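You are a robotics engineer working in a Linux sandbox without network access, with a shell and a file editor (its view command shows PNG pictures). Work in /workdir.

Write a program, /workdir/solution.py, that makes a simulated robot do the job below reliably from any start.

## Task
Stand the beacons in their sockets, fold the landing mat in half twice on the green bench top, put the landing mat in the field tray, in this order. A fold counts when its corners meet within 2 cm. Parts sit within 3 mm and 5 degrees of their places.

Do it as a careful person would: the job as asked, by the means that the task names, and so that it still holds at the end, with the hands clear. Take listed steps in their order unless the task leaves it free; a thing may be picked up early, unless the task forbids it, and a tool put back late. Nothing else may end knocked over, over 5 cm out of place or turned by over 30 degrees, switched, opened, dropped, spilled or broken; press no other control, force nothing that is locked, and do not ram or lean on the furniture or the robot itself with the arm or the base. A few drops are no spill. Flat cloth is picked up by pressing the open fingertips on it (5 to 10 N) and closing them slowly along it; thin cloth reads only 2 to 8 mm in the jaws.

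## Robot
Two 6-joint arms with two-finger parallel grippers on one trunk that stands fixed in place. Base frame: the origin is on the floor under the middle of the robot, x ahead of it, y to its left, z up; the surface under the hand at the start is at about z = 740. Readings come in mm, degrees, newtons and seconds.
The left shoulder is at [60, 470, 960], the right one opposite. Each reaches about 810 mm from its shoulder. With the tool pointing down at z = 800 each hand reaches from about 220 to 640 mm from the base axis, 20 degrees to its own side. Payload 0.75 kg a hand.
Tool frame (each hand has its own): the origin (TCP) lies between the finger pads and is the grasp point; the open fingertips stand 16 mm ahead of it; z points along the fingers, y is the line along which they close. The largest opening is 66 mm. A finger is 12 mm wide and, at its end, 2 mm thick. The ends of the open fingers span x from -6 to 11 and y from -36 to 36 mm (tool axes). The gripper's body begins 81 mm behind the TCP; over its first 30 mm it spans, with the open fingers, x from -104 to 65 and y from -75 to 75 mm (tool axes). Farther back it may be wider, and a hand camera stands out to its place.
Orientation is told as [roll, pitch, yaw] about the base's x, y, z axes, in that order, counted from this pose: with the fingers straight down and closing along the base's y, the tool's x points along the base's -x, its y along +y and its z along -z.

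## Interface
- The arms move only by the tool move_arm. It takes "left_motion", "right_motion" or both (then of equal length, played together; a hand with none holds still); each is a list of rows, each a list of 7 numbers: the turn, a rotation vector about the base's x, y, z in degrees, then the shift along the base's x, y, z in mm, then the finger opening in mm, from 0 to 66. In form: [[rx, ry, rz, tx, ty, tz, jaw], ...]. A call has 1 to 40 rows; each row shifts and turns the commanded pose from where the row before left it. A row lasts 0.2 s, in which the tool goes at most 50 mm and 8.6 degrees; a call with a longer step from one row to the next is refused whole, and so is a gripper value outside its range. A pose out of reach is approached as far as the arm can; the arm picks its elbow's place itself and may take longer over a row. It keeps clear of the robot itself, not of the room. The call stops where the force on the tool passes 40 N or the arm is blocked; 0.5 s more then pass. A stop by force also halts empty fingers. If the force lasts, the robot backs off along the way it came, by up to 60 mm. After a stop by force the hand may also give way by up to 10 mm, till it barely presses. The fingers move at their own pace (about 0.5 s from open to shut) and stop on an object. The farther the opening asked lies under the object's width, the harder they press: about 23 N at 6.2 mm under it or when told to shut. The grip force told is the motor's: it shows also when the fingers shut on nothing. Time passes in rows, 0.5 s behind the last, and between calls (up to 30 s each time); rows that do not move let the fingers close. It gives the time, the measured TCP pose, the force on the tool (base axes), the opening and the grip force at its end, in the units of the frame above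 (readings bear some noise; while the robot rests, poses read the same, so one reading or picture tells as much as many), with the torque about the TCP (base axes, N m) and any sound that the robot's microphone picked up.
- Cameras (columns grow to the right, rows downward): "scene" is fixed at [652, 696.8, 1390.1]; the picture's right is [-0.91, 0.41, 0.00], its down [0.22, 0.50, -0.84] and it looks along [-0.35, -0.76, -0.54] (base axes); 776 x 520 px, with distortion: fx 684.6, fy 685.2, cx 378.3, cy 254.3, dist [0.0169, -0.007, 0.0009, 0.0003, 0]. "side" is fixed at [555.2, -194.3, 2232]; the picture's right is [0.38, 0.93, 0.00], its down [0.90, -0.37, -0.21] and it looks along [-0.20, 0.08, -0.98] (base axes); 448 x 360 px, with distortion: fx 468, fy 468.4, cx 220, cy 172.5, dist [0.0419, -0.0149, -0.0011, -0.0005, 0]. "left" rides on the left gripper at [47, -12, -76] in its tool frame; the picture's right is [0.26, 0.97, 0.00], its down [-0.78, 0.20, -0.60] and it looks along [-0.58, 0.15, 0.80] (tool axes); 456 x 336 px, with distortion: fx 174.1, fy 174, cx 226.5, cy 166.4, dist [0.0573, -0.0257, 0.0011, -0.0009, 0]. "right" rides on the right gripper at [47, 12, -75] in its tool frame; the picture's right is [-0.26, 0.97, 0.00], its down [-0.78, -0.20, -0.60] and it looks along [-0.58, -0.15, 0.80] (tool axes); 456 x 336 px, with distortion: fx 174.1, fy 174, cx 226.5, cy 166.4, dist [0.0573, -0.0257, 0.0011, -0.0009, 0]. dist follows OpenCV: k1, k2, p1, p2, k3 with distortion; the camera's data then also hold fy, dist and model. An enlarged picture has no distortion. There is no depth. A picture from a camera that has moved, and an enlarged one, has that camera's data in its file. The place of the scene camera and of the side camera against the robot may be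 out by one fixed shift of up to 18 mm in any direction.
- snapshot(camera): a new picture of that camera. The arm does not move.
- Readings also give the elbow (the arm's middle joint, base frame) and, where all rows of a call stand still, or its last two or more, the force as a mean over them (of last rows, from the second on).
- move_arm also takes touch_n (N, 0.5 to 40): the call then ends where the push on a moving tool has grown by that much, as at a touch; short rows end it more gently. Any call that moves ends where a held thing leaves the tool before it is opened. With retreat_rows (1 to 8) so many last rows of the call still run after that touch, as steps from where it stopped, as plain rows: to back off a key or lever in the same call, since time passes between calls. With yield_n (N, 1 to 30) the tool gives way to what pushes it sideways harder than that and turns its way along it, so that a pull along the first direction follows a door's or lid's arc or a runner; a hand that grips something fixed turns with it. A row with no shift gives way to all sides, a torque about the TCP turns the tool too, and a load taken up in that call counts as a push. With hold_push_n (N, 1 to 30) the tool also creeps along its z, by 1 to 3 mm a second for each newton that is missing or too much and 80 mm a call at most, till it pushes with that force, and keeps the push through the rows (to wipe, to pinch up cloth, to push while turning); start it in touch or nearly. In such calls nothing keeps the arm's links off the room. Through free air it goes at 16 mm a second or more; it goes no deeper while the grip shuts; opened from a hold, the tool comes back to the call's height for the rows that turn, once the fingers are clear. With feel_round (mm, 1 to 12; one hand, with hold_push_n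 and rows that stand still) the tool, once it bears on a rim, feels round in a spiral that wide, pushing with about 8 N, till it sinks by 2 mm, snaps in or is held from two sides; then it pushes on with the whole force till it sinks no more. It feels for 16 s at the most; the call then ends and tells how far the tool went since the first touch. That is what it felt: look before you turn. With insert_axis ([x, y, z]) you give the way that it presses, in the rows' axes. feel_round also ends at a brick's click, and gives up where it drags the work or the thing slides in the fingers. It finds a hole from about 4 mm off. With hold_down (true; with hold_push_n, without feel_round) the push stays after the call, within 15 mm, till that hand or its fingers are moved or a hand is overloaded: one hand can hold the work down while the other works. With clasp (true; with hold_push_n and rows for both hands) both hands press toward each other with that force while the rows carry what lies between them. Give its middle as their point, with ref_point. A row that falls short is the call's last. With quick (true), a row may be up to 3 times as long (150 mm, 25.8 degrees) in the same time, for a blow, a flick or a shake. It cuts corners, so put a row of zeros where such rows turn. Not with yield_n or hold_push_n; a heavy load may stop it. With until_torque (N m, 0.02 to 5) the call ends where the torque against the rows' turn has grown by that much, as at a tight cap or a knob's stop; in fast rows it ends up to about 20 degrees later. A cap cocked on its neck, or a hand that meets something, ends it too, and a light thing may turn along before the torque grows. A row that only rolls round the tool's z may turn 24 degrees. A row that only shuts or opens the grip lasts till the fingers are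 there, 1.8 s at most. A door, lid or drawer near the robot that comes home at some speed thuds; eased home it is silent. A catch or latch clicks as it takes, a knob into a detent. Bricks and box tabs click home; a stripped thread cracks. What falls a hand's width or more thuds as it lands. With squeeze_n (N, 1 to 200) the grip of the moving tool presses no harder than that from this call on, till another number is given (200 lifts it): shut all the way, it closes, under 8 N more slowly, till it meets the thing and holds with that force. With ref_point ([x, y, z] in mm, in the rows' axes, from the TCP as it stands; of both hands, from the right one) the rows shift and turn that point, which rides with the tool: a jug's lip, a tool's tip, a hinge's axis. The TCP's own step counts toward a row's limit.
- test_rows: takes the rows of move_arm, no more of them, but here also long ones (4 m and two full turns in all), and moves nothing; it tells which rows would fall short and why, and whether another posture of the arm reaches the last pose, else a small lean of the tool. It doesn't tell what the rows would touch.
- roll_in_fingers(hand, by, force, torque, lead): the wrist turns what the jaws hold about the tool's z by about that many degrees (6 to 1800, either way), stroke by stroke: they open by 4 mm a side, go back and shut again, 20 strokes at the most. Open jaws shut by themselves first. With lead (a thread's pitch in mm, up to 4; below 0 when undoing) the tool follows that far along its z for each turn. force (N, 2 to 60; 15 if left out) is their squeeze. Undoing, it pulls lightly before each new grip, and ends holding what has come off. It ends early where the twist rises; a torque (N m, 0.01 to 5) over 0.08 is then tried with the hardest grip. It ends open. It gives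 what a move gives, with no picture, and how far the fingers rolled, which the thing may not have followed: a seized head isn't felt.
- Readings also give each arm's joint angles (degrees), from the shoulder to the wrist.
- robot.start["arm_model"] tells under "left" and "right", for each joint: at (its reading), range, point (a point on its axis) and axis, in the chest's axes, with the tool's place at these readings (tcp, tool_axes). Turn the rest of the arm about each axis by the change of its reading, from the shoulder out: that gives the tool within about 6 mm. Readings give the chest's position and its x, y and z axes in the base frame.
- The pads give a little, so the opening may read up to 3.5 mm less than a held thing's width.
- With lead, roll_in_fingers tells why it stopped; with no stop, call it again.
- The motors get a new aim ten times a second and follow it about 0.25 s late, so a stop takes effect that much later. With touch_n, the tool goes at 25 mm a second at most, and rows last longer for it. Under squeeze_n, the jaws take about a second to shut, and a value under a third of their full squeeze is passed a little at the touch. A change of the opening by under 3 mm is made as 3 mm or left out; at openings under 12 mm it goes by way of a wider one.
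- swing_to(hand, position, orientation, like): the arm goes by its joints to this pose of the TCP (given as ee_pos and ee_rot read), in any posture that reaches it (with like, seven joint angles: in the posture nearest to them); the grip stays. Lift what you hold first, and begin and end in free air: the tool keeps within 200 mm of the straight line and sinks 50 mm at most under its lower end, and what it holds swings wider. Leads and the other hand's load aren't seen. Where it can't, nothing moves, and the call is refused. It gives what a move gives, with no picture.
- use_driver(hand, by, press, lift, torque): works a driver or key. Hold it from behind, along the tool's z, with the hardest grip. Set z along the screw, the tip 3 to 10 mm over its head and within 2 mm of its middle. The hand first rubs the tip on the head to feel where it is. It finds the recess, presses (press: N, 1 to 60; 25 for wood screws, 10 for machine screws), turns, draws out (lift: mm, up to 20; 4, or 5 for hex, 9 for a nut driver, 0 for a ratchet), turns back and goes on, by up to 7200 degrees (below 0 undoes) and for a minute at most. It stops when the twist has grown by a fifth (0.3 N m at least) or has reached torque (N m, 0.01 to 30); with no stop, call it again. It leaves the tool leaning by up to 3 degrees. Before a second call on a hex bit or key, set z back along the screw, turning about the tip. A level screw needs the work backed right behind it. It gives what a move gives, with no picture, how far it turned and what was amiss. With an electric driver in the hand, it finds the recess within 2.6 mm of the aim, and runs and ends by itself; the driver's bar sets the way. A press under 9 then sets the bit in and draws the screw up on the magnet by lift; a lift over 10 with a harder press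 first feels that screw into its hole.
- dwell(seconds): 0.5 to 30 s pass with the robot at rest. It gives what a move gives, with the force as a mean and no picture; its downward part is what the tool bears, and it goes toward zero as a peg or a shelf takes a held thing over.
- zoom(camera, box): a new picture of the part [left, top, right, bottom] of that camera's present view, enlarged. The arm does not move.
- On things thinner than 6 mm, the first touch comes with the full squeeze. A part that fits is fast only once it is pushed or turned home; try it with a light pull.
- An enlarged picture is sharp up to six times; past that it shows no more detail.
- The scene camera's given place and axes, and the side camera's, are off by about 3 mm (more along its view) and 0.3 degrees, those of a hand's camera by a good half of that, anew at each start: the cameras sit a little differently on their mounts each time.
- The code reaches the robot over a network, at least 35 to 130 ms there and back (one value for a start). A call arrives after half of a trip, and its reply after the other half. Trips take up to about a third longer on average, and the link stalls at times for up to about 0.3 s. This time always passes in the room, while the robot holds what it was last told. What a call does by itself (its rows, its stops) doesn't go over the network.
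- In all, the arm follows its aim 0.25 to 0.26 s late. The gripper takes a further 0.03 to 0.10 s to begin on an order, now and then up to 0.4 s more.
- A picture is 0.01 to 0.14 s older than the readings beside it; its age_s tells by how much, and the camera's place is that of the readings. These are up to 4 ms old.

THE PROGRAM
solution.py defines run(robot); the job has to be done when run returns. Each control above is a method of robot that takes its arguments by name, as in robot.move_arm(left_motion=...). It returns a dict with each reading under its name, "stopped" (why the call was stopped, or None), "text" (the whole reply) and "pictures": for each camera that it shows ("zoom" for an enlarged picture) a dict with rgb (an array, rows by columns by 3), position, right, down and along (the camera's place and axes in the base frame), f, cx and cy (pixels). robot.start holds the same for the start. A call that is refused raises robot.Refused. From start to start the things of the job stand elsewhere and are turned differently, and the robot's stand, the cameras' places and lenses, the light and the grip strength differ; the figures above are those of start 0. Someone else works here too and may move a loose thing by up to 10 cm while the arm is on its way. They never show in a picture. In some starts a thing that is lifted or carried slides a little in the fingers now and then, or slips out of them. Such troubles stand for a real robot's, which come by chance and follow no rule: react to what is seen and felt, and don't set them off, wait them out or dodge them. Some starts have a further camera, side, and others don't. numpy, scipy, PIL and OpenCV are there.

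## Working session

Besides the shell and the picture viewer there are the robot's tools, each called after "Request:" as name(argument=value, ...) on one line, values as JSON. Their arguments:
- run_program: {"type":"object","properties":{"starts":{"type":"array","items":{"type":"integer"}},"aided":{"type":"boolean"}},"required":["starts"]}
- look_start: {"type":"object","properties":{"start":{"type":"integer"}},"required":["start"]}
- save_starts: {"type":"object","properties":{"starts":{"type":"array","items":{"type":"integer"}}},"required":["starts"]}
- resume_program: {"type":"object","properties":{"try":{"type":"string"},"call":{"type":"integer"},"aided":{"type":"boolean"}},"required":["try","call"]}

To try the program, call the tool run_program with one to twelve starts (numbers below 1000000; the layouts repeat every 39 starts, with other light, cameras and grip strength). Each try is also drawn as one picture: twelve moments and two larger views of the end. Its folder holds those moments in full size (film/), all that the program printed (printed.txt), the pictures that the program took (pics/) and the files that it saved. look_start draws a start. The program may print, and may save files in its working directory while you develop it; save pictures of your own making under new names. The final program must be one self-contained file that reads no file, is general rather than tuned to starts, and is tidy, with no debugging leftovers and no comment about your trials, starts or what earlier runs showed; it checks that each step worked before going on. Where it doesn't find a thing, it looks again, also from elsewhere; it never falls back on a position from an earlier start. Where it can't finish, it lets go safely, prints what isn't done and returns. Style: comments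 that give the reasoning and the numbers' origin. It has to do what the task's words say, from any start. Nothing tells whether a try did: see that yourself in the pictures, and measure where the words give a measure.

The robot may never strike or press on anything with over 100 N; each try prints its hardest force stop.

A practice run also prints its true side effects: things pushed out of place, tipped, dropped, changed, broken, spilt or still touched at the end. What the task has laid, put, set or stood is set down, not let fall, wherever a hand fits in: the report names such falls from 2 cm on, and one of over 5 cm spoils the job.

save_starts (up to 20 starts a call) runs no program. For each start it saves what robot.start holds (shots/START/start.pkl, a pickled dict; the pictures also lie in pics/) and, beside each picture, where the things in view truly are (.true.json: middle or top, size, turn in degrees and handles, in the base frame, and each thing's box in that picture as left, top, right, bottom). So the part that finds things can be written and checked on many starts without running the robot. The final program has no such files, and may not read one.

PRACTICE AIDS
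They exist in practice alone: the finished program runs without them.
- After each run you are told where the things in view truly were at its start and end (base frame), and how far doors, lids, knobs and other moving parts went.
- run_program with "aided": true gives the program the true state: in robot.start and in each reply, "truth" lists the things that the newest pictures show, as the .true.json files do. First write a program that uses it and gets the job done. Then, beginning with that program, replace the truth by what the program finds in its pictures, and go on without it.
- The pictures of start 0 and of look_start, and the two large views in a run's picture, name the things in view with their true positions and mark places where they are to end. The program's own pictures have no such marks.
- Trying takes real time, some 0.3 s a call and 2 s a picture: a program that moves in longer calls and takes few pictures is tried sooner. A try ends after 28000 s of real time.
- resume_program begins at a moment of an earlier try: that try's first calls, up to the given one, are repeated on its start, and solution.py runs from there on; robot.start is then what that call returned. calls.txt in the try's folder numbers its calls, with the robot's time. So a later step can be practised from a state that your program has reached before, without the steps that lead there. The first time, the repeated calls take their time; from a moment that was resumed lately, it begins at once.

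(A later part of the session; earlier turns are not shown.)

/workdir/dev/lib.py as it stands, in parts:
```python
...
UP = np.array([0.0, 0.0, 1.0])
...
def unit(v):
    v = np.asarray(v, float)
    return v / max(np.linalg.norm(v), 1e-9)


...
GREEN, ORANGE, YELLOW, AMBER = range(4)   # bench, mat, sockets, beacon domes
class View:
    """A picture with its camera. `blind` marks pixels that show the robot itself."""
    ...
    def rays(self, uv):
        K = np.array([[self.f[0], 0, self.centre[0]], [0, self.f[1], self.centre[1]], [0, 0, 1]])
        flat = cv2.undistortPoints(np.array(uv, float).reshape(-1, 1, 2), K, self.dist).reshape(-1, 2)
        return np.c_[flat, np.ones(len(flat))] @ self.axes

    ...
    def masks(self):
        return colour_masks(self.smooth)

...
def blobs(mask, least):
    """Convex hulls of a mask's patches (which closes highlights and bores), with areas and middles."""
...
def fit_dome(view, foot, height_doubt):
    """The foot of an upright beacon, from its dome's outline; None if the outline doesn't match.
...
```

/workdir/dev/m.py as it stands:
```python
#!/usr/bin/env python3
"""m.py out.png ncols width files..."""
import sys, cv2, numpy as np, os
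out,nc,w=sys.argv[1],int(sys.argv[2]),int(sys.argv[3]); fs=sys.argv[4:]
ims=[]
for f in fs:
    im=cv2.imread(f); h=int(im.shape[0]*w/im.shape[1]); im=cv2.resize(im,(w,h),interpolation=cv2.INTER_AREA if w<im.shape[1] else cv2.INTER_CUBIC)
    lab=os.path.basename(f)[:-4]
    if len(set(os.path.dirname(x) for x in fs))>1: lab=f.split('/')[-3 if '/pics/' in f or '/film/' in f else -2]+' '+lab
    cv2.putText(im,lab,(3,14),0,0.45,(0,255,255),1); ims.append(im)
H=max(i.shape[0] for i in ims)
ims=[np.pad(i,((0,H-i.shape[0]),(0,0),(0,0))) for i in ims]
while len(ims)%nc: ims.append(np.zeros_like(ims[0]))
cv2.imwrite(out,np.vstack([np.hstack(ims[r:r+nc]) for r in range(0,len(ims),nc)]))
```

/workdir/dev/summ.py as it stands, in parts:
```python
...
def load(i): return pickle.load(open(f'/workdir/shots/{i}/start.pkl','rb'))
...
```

Request:
run_program(starts=[0,1,6,12], aided=true)

```text
start 0: the program crashed; ended at 15 s after 14 calls; force stops 0; side effects: landing beacon2 is still touched; picture: runs/010_start0/film.png
truly, at the start (base frame, mm): landing beacon middle [463.0, -194.0, 769.0], turned 178.0 degrees; landing beacon middle [345.0, -174.0, 769.0], turned -137.0 degrees; landing beacon middle [533.0, -145.0, 769.0], turned -57.0 degrees; landing mat middle [437.0, 200.0, 746.0], its own corners [[235.0, 317.0, 740.0], [302.0, -12.0, 751.0], [563.0, 222.0, 741.0], [589.0, 385.0, 740.0]], 82% lying open; green bench top top [548.0, -120.0, 740.0], turned -90.0 degrees; field tray top [426.0, -445.0, 744.0], turned -90.0 degrees; field tray middle [399.0, -445.0, 754.0], turned -90.0 degrees
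truly, at the end (base frame, mm): landing beacon middle [463.0, -194.0, 769.0], turned 178.0 degrees; landing beacon middle [276.0, -506.0, 867.0], turned -137.0 degrees; landing beacon middle [533.0, -145.0, 769.0], turned -57.0 degrees; landing mat middle [437.0, 200.0, 746.0], its own corners [[235.0, 317.0, 740.0], [302.0, -12.0, 751.0], [563.0, 222.0, 741.0], [589.0, 385.0, 740.0]], 82% lying open; green bench top top [548.0, -120.0, 740.0], turned -90.0 degrees; field tray top [426.0, -445.0, 744.0], turned -90.0 degrees; field tray middle [399.0, -445.0, 754.0], turned -90.0 degrees
8, 1053.8] [-2.0, 0.7, -0.1] F[0, 0, -5] T[0.14, -0.15] o66.0 g0 | r [260.5, -597.3, 1048.1] [1.0, 0.2, 0.0] F[-1, 1, -6] T[-0.1, -0.18] o66.0 g0   
  TRUE mat [[235, 317, 740], [302, -12, 751], [563, 222, 741], [589, 385, 740]] top 774.0 open 0.82
  fit scene turn [-0.3, -0.2, 0.3] shift [3.1, 7.5, -2.4] sd [0.1, 0.3, 0.1, 3.1, 1.3, 4.1] 279/378
  dome [530.5, -141.3, 740.0] n 36 med -0.19 rms 0.20
  dome [460.7, -190.2, 740.0] n 36 med -0.26 rms 0.26
  dome [341.0, -170.5, 740.0] n 36 med -0.40 rms 0.40
kit Tray(origin=array([ 271.33333333, -441.66666667]), ahead=array([ 0.99997622, -0.00689639])) [[531, -141, 740], [461, -190, 740], [341, -170, 740]]
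TAKE [341, -170, 740] 0 -15
  mv t=7 r [338.7, -178.5, 880.5] [-1.4, 14.0, 0.1] F[-7, -6, -1] T[0.08, -0.25] o58.0 g0   
  fit right turn [-0.2, 1.7, -0.4] shift [0.2, 0.5, 3.3] sd [1.3, 2.1, 0.5, 6.0, 7.6, 4.2] 32/140
  dome [351.5, -183.5, 737.6] n 36 med -0.13 rms 0.26
  mv t=8 r [352.8, -177.8, 826.2] [0.4, 14.8, 0.0] F[3, 2, 4] T[-0.16, 0.13] o58.0 g0   
  fit right turn [1.1, -1.8, 0.9] shift [3.2, 3.0, -1.0] sd [2.1, 3.6, 2.4, 7.9, 8.9, 4.2] 0/11
  dome [348.2, -180.6, 739.1] n 36 med -0.03 rms 0.30
  mv t=8 r [349.3, -181.8, 805.6] [0.1, 14.9, -0.2] F[2, 2, 3] T[-0.19, 0.16] o58.0 g0   
  mv t=9 r [348.6, -181.0, 776.0] [0.1, 14.9, -0.3] F[2, 1, 2] T[-0.18, 0.17] o58.0 g0   
  mv t=11 r [346.9, -182.0, 772.7] [-0.1, 15.5, 0.0] F[-3, -3, 2] T[-0.03, -0.1] o34.1 g20   
  mv t=12 r [341.5, -184.3, 838.4] [-1.6, 17.5, -0.2] F[-1, 0, -5] T[0.15, -0.15] o34.1 g21   
SEAT [270.8, -513.7, 744.0]
  mv t=15 r [275.6, -508.3, 873.1] [2.3, 13.9, 0.5] F[8, -1, -4] T[0.05, -0.13] o34.1 g21   
  fit right turn [2.5, -0.2, -1.3] shift [-0.1, 4.8, 0.0] sd [0.6, 1.7, 0.5, 4.3, 2.1, 1.7] 114/128
Traceback (most recent call last):
  File "solution.py", line 942, in run
    Beacons(rig, room).run()
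    ~~~~~~~~~~~~~~~~~~~~~~^^
  File "solution.py", line 840, in run
    self.seat(free[0], lean)
    ~~~~~~~~~^^^^^^^^^^^^^^^
  File "solution.py", line 893, in seat
    self.look_at_load()
    ~~~~~~~~~~~~~~~~~^^
  File "solution.py", line 883, in look_at_load
    self.grip = pose.R.T @ (foot - pose.p)
                            ~~~~~^~~~~~~~
TypeError: unsupported operand type(s) for -: 'NoneType' and 'float'

start 1: the program crashed; ended at 14 s after 14 calls; force stops 0; side effects: landing beacon3 is still touched; picture: runs/010_start1/film.png
truly, at the start (base frame, mm): landing beacon middle [468.0, -121.0, 769.0], turned 71.0 degrees; landing beacon middle [392.0, -150.0, 769.0], turned -169.0 degrees; landing beacon middle [476.0, -273.0, 769.0], turned -33.0 degrees; landing mat middle [494.0, 86.0, 746.0], its own corners [[301.0, 219.0, 740.0], [343.0, -115.0, 753.0], [621.0, 99.0, 741.0], [659.0, 259.0, 740.0]], 81% lying open; green bench top top [548.0, -120.0, 740.0], turned -90.0 degrees; field tray top [426.0, -445.0, 744.0], turned -90.0 degrees; field tray middle [399.0, -445.0, 754.0], turned -90.0 degrees
truly, at the end (base frame, mm): landing beacon middle [468.0, -121.0, 769.0], turned 71.0 degrees; landing beacon middle [392.0, -150.0, 769.0], turned -169.0 degrees; landing beacon middle [279.0, -508.0, 871.0], turned -35.0 degrees; landing mat middle [494.0, 86.0, 746.0], its own corners [[301.0, 219.0, 740.0], [343.0, -115.0, 753.0], [621.0, 99.0, 741.0], [659.0, 259.0, 740.0]], 81% lying open; green bench top top [548.0, -120.0, 740.0], turned -90.0 degrees; field tray top [426.0, -445.0, 744.0], turned -90.0 degrees; field tray middle [399.0, -445.0, 754.0], turned -90.0 degrees
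97.6, 1054.6] [-1.7, 0.4, -0.2] F[-1, 0, -4] T[0.12, -0.18] o66.0 g0 | r [259.5, -597.9, 1048.5] [1.3, 0.2, -0.1] F[-2, 1, -5] T[-0.08, -0.19] o66.0 g0   
  TRUE mat [[301, 219, 740], [343, -115, 753], [621, 99, 741], [659, 259, 740]] top 774.0 open 0.81
  fit scene turn [0.1, 0.1, 0.2] shift [-5.3, 0.2, 3.9] sd [0.2, 0.3, 0.1, 4.9, 2.8, 4.4] 318/398
  dome [471.7, -274.7, 740.0] n 36 med -0.63 rms 0.66
  dome [463.3, -121.6, 740.0] n 36 med -0.65 rms 0.67
  dome [387.3, -150.7, 740.0] n 36 med -0.71 rms 0.72
kit Tray(origin=array([ 273.33333333, -448.33333333]), ahead=array([ 0.99997622, -0.00689639])) [[472, -275, 740], [463, -122, 740], [387, -151, 740]]
TAKE [472, -275, 740] 0 -15
  mv t=6 r [469.2, -281.3, 877.5] [-1.0, 14.6, 0.3] F[-9, -5, 0] T[-0.02, -0.2] o57.9 g0   
  fit right turn [1.8, -0.1, -1.2] shift [1.1, 1.9, 2.0] sd [2.2, 3.4, 1.6, 9.2, 9.2, 9.4] 14/19
  dome [483.7, -273.6, 736.7] n 36 med -0.19 rms 0.38
  mv t=7 r [481.6, -272.4, 822.0] [-0.3, 15.5, -0.3] F[-10, -4, 1] T[-0.15, 0.21] o57.9 g0   
  fit right turn [0.0, 0.0, 0.0] shift [0.0, 0.0, 0.0] sd [4.0, 4.0, 4.0, 10.0, 10.0, 10.0] 0/0
  dome [478.5, -271.7, 738.6] n 36 med -0.01 rms 0.31
  mv t=8 r [483.9, -271.0, 808.2] [0.2, 14.4, -0.5] F[2, 1, 3] T[-0.11, 0.19] o57.9 g0   
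  mv t=9 r [477.9, -272.0, 775.7] [0.1, 14.8, -0.0] F[2, 0, 3] T[-0.1, 0.21] o57.9 g0   
  mv t=10 r [477.4, -271.7, 774.4] [0.2, 14.9, 0.3] F[4, 0, 5] T[-0.06, 0.06] o35.1 g21   
  mv t=12 r [471.1, -273.2, 836.3] [-0.6, 17.4, 0.2] F[-1, -2, -6] T[0.12, -0.18] o35.1 g20   
SEAT [272.8, -520.3, 744.0]
  mv t=14 r [278.5, -514.6, 878.8] [1.4, 13.7, 0.4] F[7, -1, -2] T[0.05, 0.19] o35.1 g20   
  fit right turn [2.8, 1.7, -3.0] shift [1.3, 2.7, 3.4] sd [1.4, 2.2, 0.5, 5.2, 3.3, 4.5] 110/130
Traceback (most recent call last):
  File "solution.py", line 942, in run
    Beacons(rig, room).run()
    ~~~~~~~~~~~~~~~~~~~~~~^^
  File "solution.py", line 840, in run
    self.seat(free[0], lean)
    ~~~~~~~~~^^^^^^^^^^^^^^^
  File "solution.py", line 893, in seat
    self.look_at_load()
    ~~~~~~~~~~~~~~~~~^^
  File "solution.py", line 883, in look_at_load
    self.grip = pose.R.T @ (foot - pose.p)
                            ~~~~~^~~~~~~~
TypeError: unsupported operand type(s) for -: 'NoneType' and 'float'

start 6: the program crashed; ended at 18 s after 17 calls; force stops 0; side effects: landing beacon3 is still touched; picture: runs/010_start6/film.png
truly, at the start (base frame, mm): landing beacon middle [551.0, -129.0, 769.0], turned 43.0 degrees; landing beacon middle [634.0, -231.0, 769.0], turned -40.0 degrees; landing beacon middle [537.0, -257.0, 769.0], turned 158.0 degrees; landing mat middle [409.0, 155.0, 746.0], its own corners [[208.0, 274.0, 740.0], [273.0, -57.0, 751.0], [534.0, 176.0, 741.0], [562.0, 339.0, 740.0]], 82% lying open; green bench top top [548.0, -120.0, 740.0], turned -90.0 degrees; field tray top [426.0, -445.0, 744.0], turned -90.0 degrees; field tray middle [399.0, -445.0, 754.0], turned -90.0 degrees
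truly, at the end (base frame, mm): landing beacon middle [551.0, -129.0, 769.0], turned 43.0 degrees; landing beacon middle [634.0, -231.0, 769.0], turned -40.0 degrees; landing beacon middle [269.0, -512.0, 880.0], turned 158.0 degrees; landing mat middle [409.0, 155.0, 746.0], its own corners [[208.0, 274.0, 740.0], [273.0, -57.0, 751.0], [534.0, 176.0, 741.0], [562.0, 339.0, 740.0]], 82% lying open; green bench top top [548.0, -120.0, 740.0], turned -90.0 degrees; field tray top [426.0, -445.0, 744.0], turned -90.0 degrees; field tray middle [399.0, -445.0, 754.0], turned -90.0 degrees
5.3, -2.8, -2.4] sd [0.2, 0.3, 0.1, 4.7, 2.3, 2.6] 392/474
  dome [625.4, -230.9, 740.0] n 36 med -0.42 rms 0.46
  dome [541.6, -129.1, 740.0] n 36 med -0.47 rms 0.52
  dome [528.2, -257.8, 740.0] n 36 med -0.46 rms 0.54
kit Tray(origin=array([ 264.        , -444.66666667]), ahead=array([ 0.99990489, -0.01379179])) [[625, -231, 740], [542, -129, 740], [528, -258, 740]]
TAKE [528, -258, 740] 0 -15
  mv t=7 r [525.2, -264.2, 876.3] [-1.4, 14.0, -0.2] F[-12, -5, -1] T[-0.03, -0.12] o57.9 g0   
  fit right turn [-0.0, -0.1, -0.3] shift [-0.1, -0.2, 0.1] sd [1.5, 1.4, 2.7, 9.8, 9.8, 9.5] 19/19
  dome [538.8, -259.6, 738.9] n 36 med -0.04 rms 0.20
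  mv t=8 r [535.3, -259.5, 824.9] [-0.3, 15.5, -0.1] F[-13, -6, 1] T[-0.15, 0.17] o57.9 g0   
  fit right turn [0.0, 0.0, 0.0] shift [0.0, 0.0, 0.0] sd [4.0, 4.0, 4.0, 10.0, 10.0, 10.0] 0/0
  dome [538.0, -259.8, 740.3] n 36 med 0.02 rms 0.16
  mv t=9 r [540.4, -260.5, 805.7] [0.1, 15.3, 0.0] F[-12, -6, 3] T[-0.16, 0.18] o57.9 g0   
  mv t=10 r [540.9, -258.5, 779.7] [0.4, 14.0, -0.1] F[3, 0, 3] T[-0.03, 0.2] o57.9 g0   
  mv t=11 r [537.3, -259.8, 774.8] [0.0, 15.0, 0.1] F[-12, -6, 2] T[0.04, -0.22] o57.9 g0   
  mv t=12 r [536.7, -259.8, 775.7] [-0.1, 15.4, 0.1] F[-12, -5, 1] T[0.05, -0.18] o57.9 g0   
  mv t=12 r [538.8, -258.9, 778.7] [-0.0, 15.2, 0.1] F[-3, -1, 1] T[-0.08, 0.19] o57.9 g0   
  mv t=14 r [539.3, -258.6, 778.8] [-0.2, 15.1, 0.1] F[-14, -5, 1] T[0.08, -0.21] o34.2 g29   
  mv t=15 r [535.9, -259.7, 838.6] [-1.0, 17.1, -0.2] F[1, 0, -5] T[0.01, -0.21] o34.2 g29   
SEAT [263.0, -516.7, 744.0]
  mv t=18 r [270.7, -511.1, 887.5] [1.7, 13.3, 0.2] F[7, -1, -1] T[0.07, 0.19] o34.2 g29   
  fit right turn [-0.2, 0.7, -0.3] shift [-6.4, 0.5, 3.9] sd [0.5, 1.5, 0.3, 4.0, 2.2, 1.4] 125/146
Traceback (most recent call last):
  File "solution.py", line 942, in run
    Beacons(rig, room).run()
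    ~~~~~~~~~~~~~~~~~~~~~~^^
  File "solution.py", line 840, in run
    self.seat(free[0], lean)
    ~~~~~~~~~^^^^^^^^^^^^^^^
  File "solution.py", line 893, in seat
    self.look_at_load()
    ~~~~~~~~~~~~~~~~~^^
  File "solution.py", line 883, in look_at_load
    self.grip = pose.R.T @ (foot - pose.p)
                            ~~~~~^~~~~~~~
TypeError: unsupported operand type(s) for -: 'NoneType' and 'float'

start 12: the program crashed; ended at 18 s after 17 calls; force stops 0; side effects: none; picture: runs/010_start12/film.png
truly, at the start (base frame, mm): landing beacon middle [507.0, -319.0, 769.0], turned 130.0 degrees; landing beacon middle [622.0, -275.0, 769.0], turned -75.0 degrees; landing beacon middle [505.0, -183.0, 769.0], turned 117.0 degrees; landing mat middle [377.0, 101.0, 746.0], its own corners [[201.0, 255.0, 740.0], [204.0, -82.0, 752.0], [505.0, 99.0, 741.0], [561.0, 255.0, 740.0]], 80% lying open; green bench top top [548.0, -170.0, 740.0], turned -90.0 degrees; field tray top [426.0, -495.0, 744.0], turned -90.0 degrees; field tray middle [399.0, -495.0, 754.0], turned -90.0 degrees
truly, at the end (base frame, mm): landing beacon middle [562.0, -329.0, 769.0], turned 129.0 degrees; landing beacon middle [622.0, -275.0, 769.0], turned -75.0 degrees; landing beacon middle [505.0, -183.0, 769.0], turned 117.0 degrees; landing mat middle [377.0, 101.0, 746.0], its own corners [[201.0, 255.0, 740.0], [204.0, -82.0, 752.0], [505.0, 99.0, 741.0], [561.0, 255.0, 740.0]], 80% lying open; green bench top top [548.0, -170.0, 740.0], turned -90.0 degrees; field tray top [426.0, -495.0, 744.0], turned -90.0 degrees; field tray middle [399.0, -495.0, 754.0], turned -90.0 degrees
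.1, 0.0] shift [2.8, 10.8, 1.6] sd [0.3, 0.3, 0.2, 4.8, 4.9, 4.8] 297/413
  dome [620.7, -269.8, 740.0] n 36 med -0.30 rms 0.30
  dome [503.5, -314.2, 740.0] n 36 med -0.38 rms 0.50
  dome [501.5, -175.6, 740.0] n 36 med -0.51 rms 0.55
kit Tray(origin=array([ 268.66666667, -492.        ]), ahead=array([ 0.99997654, -0.00684915])) [[621, -270, 740], [504, -314, 740], [501, -176, 740]]
TAKE [504, -314, 740] 0 -15
  mv t=7 r [501.6, -319.3, 874.4] [-0.9, 14.5, -0.3] F[-12, -3, 0] T[-0.02, -0.24] o58.1 g0   
  fit right turn [0.0, 0.0, 0.0] shift [0.0, 0.0, 0.0] sd [4.0, 4.0, 4.0, 10.0, 10.0, 10.0] 0/0
  dome [503.4, -316.0, 741.1] n 36 med 0.03 rms 0.16
  mv t=8 r [505.5, -314.9, 832.9] [-0.1, 14.6, -0.2] F[4, 2, 3] T[-0.09, 0.16] o58.1 g0   
  fit right turn [0.0, 0.0, 0.0] shift [0.0, 0.0, 0.0] sd [4.0, 4.0, 4.0, 10.0, 10.0, 10.0] 0/0
  dome [544.1, -327.6, 742.7] n 36 med 0.08 rms 0.20
  mv t=9 r [538.3, -326.7, 804.8] [0.1, 15.7, -0.1] F[-13, -3, 1] T[0.07, -0.14] o58.1 g0   
  mv t=10 r [547.6, -326.4, 780.0] [0.2, 14.5, 0.4] F[-1, 0, 3] T[0.01, 0.2] o58.1 g0   
  mv t=11 r [545.4, -327.7, 777.6] [0.0, 14.9, 0.2] F[6, 2, 1] T[0.04, 0.0] o58.1 g0   
  mv t=12 r [542.1, -328.6, 775.1] [-0.1, 15.5, 0.2] F[9, 3, 0] T[0.0, 0.02] o58.1 g0   
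  mv t=12 r [541.0, -329.2, 775.3] [-0.3, 15.8, -0.2] F[-8, -2, 0] T[0.05, -0.26] o58.1 g0   
  mv t=14 r [540.9, -329.4, 775.8] [-0.4, 15.9, -0.4] F[-10, -2, 0] T[-0.04, -0.2] o25.2 g1   
  mv t=15 r [538.4, -330.3, 847.9] [-0.6, 17.2, -0.2] F[-3, -2, -4] T[0.01, -0.18] o24.8 g0   
SEAT [268.2, -564.0, 744.0]
  mv t=18 r [276.6, -561.4, 879.7] [1.2, 13.4, -0.3] F[7, -3, -1] T[0.12, 0.17] o24.8 g0   
  fit right turn [-0.5, -0.4, 1.5] shift [-4.9, -2.0, -1.6] sd [1.3, 1.9, 0.4, 4.5, 3.0, 3.3] 129/146
Traceback (most recent call last):
  File "solution.py", line 942, in run
    Beacons(rig, room).run()
    ~~~~~~~~~~~~~~~~~~~~~~^^
  File "solution.py", line 840, in run
    self.seat(free[0], lean)
    ~~~~~~~~~^^^^^^^^^^^^^^^
  File "solution.py", line 893, in seat
    self.look_at_load()
    ~~~~~~~~~~~~~~~~~^^
  File "solution.py", line 883, in look_at_load
    self.grip = pose.R.T @ (foot - pose.p)
                            ~~~~~^~~~~~~~
TypeError: unsupported operand type(s) for -: 'NoneType' and 'float'
```

```bash
ls /workdir/runs
```

```text
004_start0
005_start0
006_start0
007_start0
008_start0
008_start6
009_start0
010_start0
010_start1
010_start12
010_start6
```

```bash
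cd /workdir && ls runs/010_start0 runs/010_start0/pics; dev/m.py view/a.png 4 456 runs/010_start0/d*fit_right* runs/010_start0/d00[68]*dome* runs/010_start1/d*fit_right* runs/010_start12/d*fit_right*; cat runs/010_start12/calls.txt | cut -c1-200
```

```text
runs/010_start0:
calls.txt
d001_fit_scene.png
d002_dome.png
d003_dome.png
d004_dome.png
d005_fit_right.png
d006_dome.png
d007_fit_right.png
d008_dome.png
d009_fit_right.png
film
film.png
pics
printed.txt
solution.py

runs/010_start0/pics:
000_left.json
000_left.png
000_right.json
000_right.png
000_scene.json
000_scene.png
000_side.json
000_side.png
002_side.json
002_side.png
003_scene.json
003_scene.png
004_zoom.json
004_zoom.png
006_right.json
006_right.png
008_right.json
008_right.png
016_right.json
016_right.png
1 3.6 s move_arm
2 3.7 s snapshot
3 3.8 s snapshot
4 3.9 s zoom
5 6.7 s move_arm
6 6.8 s snapshot
7 7.8 s move_arm
8 7.9 s snapshot
9 8.9 s move_arm
10 9.9 s move_arm
11 10.7 s move_arm
12 11.5 s move_arm
13 12.3 s move_arm
14 14.1 s move_arm
15 15.4 s move_arm
16 18.0 s move_arm
17 18.1 s snapshot
```

View /workdir/view/a.png

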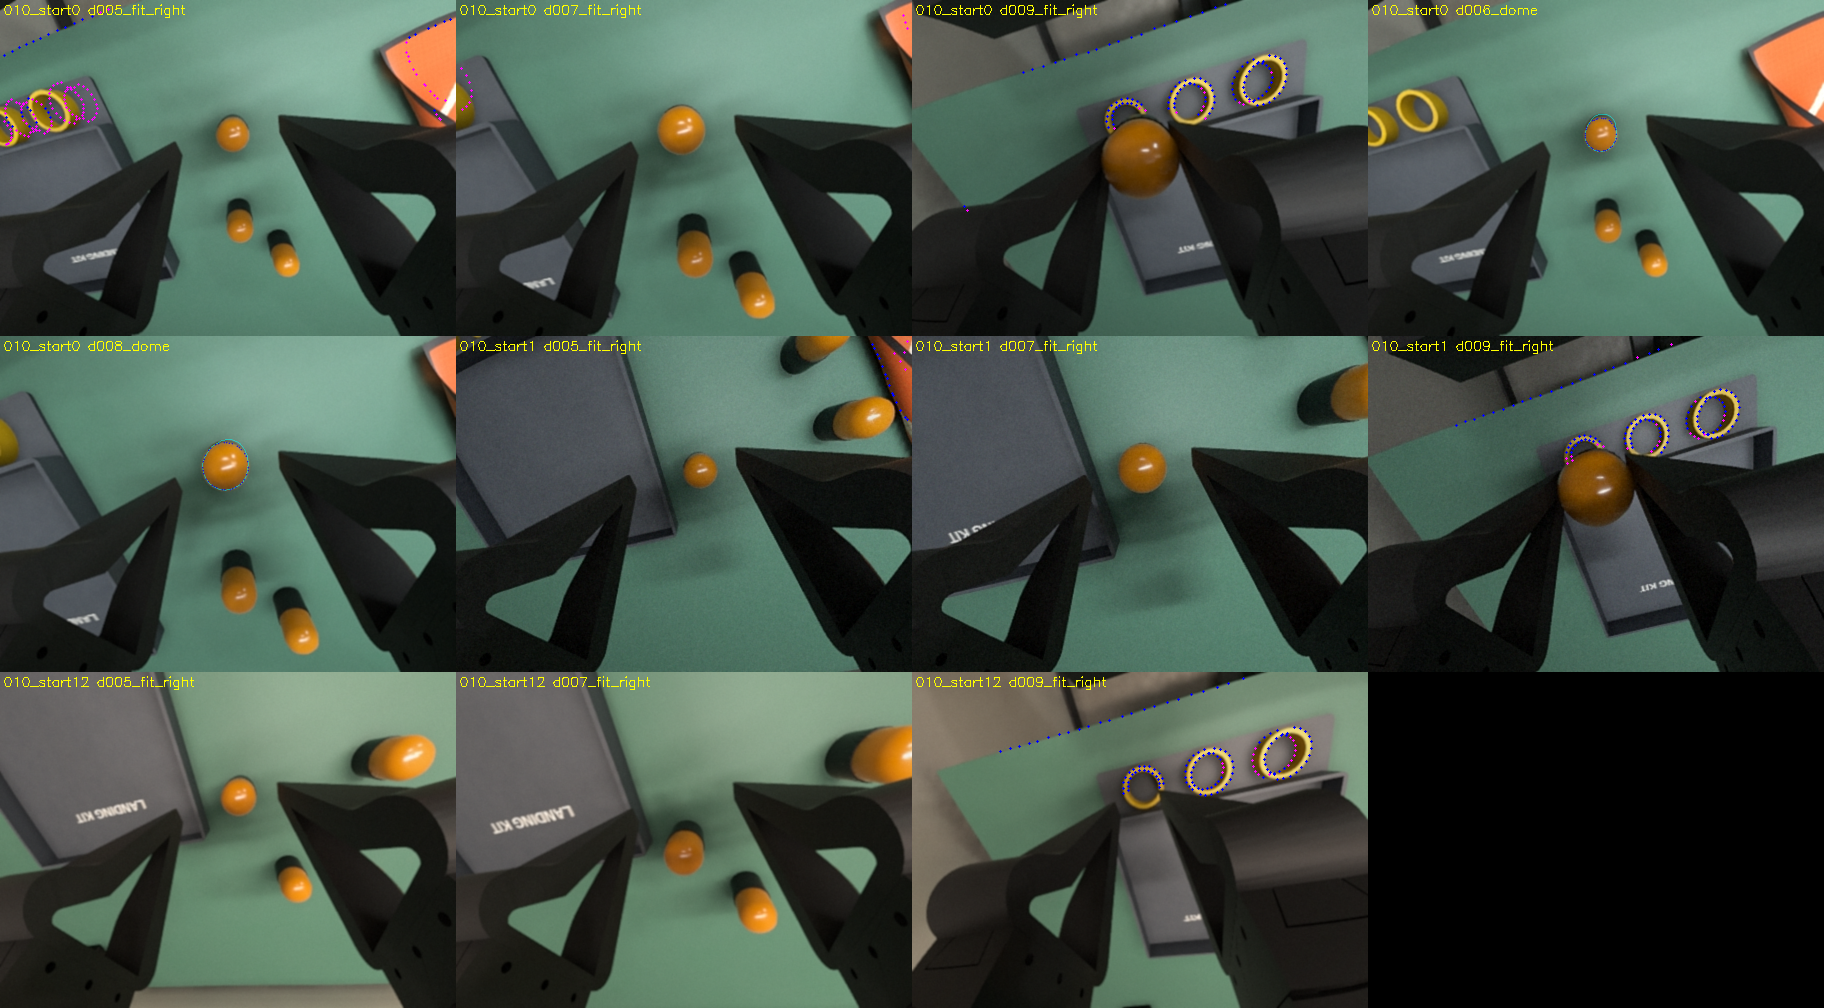

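```bash
cd /workdir && cat runs/010_start0/pics/016_right.json | tr -d ' \n' | cut -c1-600; echo; cat > dev/io.py <<'E'
import json, cv2, numpy as np
def pic(path):
    path=path.replace('.png','').replace('.json',''); d=json.load(open(path+'.json')); d['rgb']=cv2.imread(path+'.png')[...,::-1].copy(); return d
E
mv dev/io.py dev/pio.py
python3 - <<'E'
import sys,os; sys.path.insert(0,'/workdir/dev')
from lib import *; from pio import pic
import glob
os.chdir('/tmp/o'); os.system('rm -f /tmp/o/*')
for r in (0,1,6):
    f=sorted(glob.glob(f'/workdir/runs/010_start{r}/pics/*right.png'))[-1]
    v=View(pic(f)); a,uv=max(blobs(v.masks[AMBER],100),key=lambda b:b[0]); u,w=uv.astype(int)
    print(v.rgb[w,u-44:u-26:2].tolist(), v.rgb[w+28:w+46:2,u].tolist())
    d=v.rays(uv)[0]; foot=v.eye+unit(d)*80-43*UP
    print(fit_dome(v,foot,5))
E
dev/m.py view/a.png 3 600 /tmp/o/*.png
```

```text
{"position":[248.2,-500.1,957.3],"right":[0.2494,0.9681,-0.0233],"down":[0.8964,-0.2218,0.3837],"along":[0.3663,-0.1166,-0.9231],"f":174.1,"cx":226.5,"cy":166.4,"fy":174.0,"dist":[0.0573,-0.0257,0.0011,-0.0009,0],"model":"radial","age_s":0.017}

[[13, 10, 9], [13, 11, 8], [10, 6, 3], [31, 18, 4], [63, 39, 13], [84, 54, 18], [95, 58, 15], [104, 64, 17], [109, 65, 17]] [[84, 51, 9], [78, 47, 7], [77, 47, 12], [75, 47, 17], [74, 50, 23], [76, 54, 32], [80, 66, 48], [71, 68, 63], [63, 66, 70]]
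  dome [275.1, -508.1, 841.1] n 21 med 0.01 rms 0.58
[ 275.0620986  -508.08269991  841.10954961]
[[14, 12, 11], [11, 10, 7], [10, 8, 6], [12, 6, 1], [44, 28, 12], [79, 51, 21], [92, 56, 15], [94, 57, 9], [105, 63, 14]] [[67, 39, 3], [64, 39, 4], [68, 44, 11], [64, 38, 10], [61, 38, 15], [65, 45, 24], [62, 49, 35], [68, 68, 67], [65, 67, 73]]
  dome [275.8, -513.6, 843.5] n 18 med -0.01 rms 0.63
[ 275.75504046 -513.55019707  843.51375005]
[[13, 10, 8], [12, 10, 8], [9, 5, 3], [7, 4, 2], [22, 14, 5], [67, 50, 30], [77, 48, 19], [85, 52, 14], [92, 56, 14]] [[74, 44, 9], [72, 44, 11], [73, 45, 13], [71, 47, 19], [72, 51, 26], [73, 59, 40], [69, 65, 57], [61, 61, 62], [58, 61, 62]]
  dome [268.6, -513.5, 852.0] n 14 med -0.14 rms 0.72
[ 268.63296986 -513.50346533  851.97992108]
```

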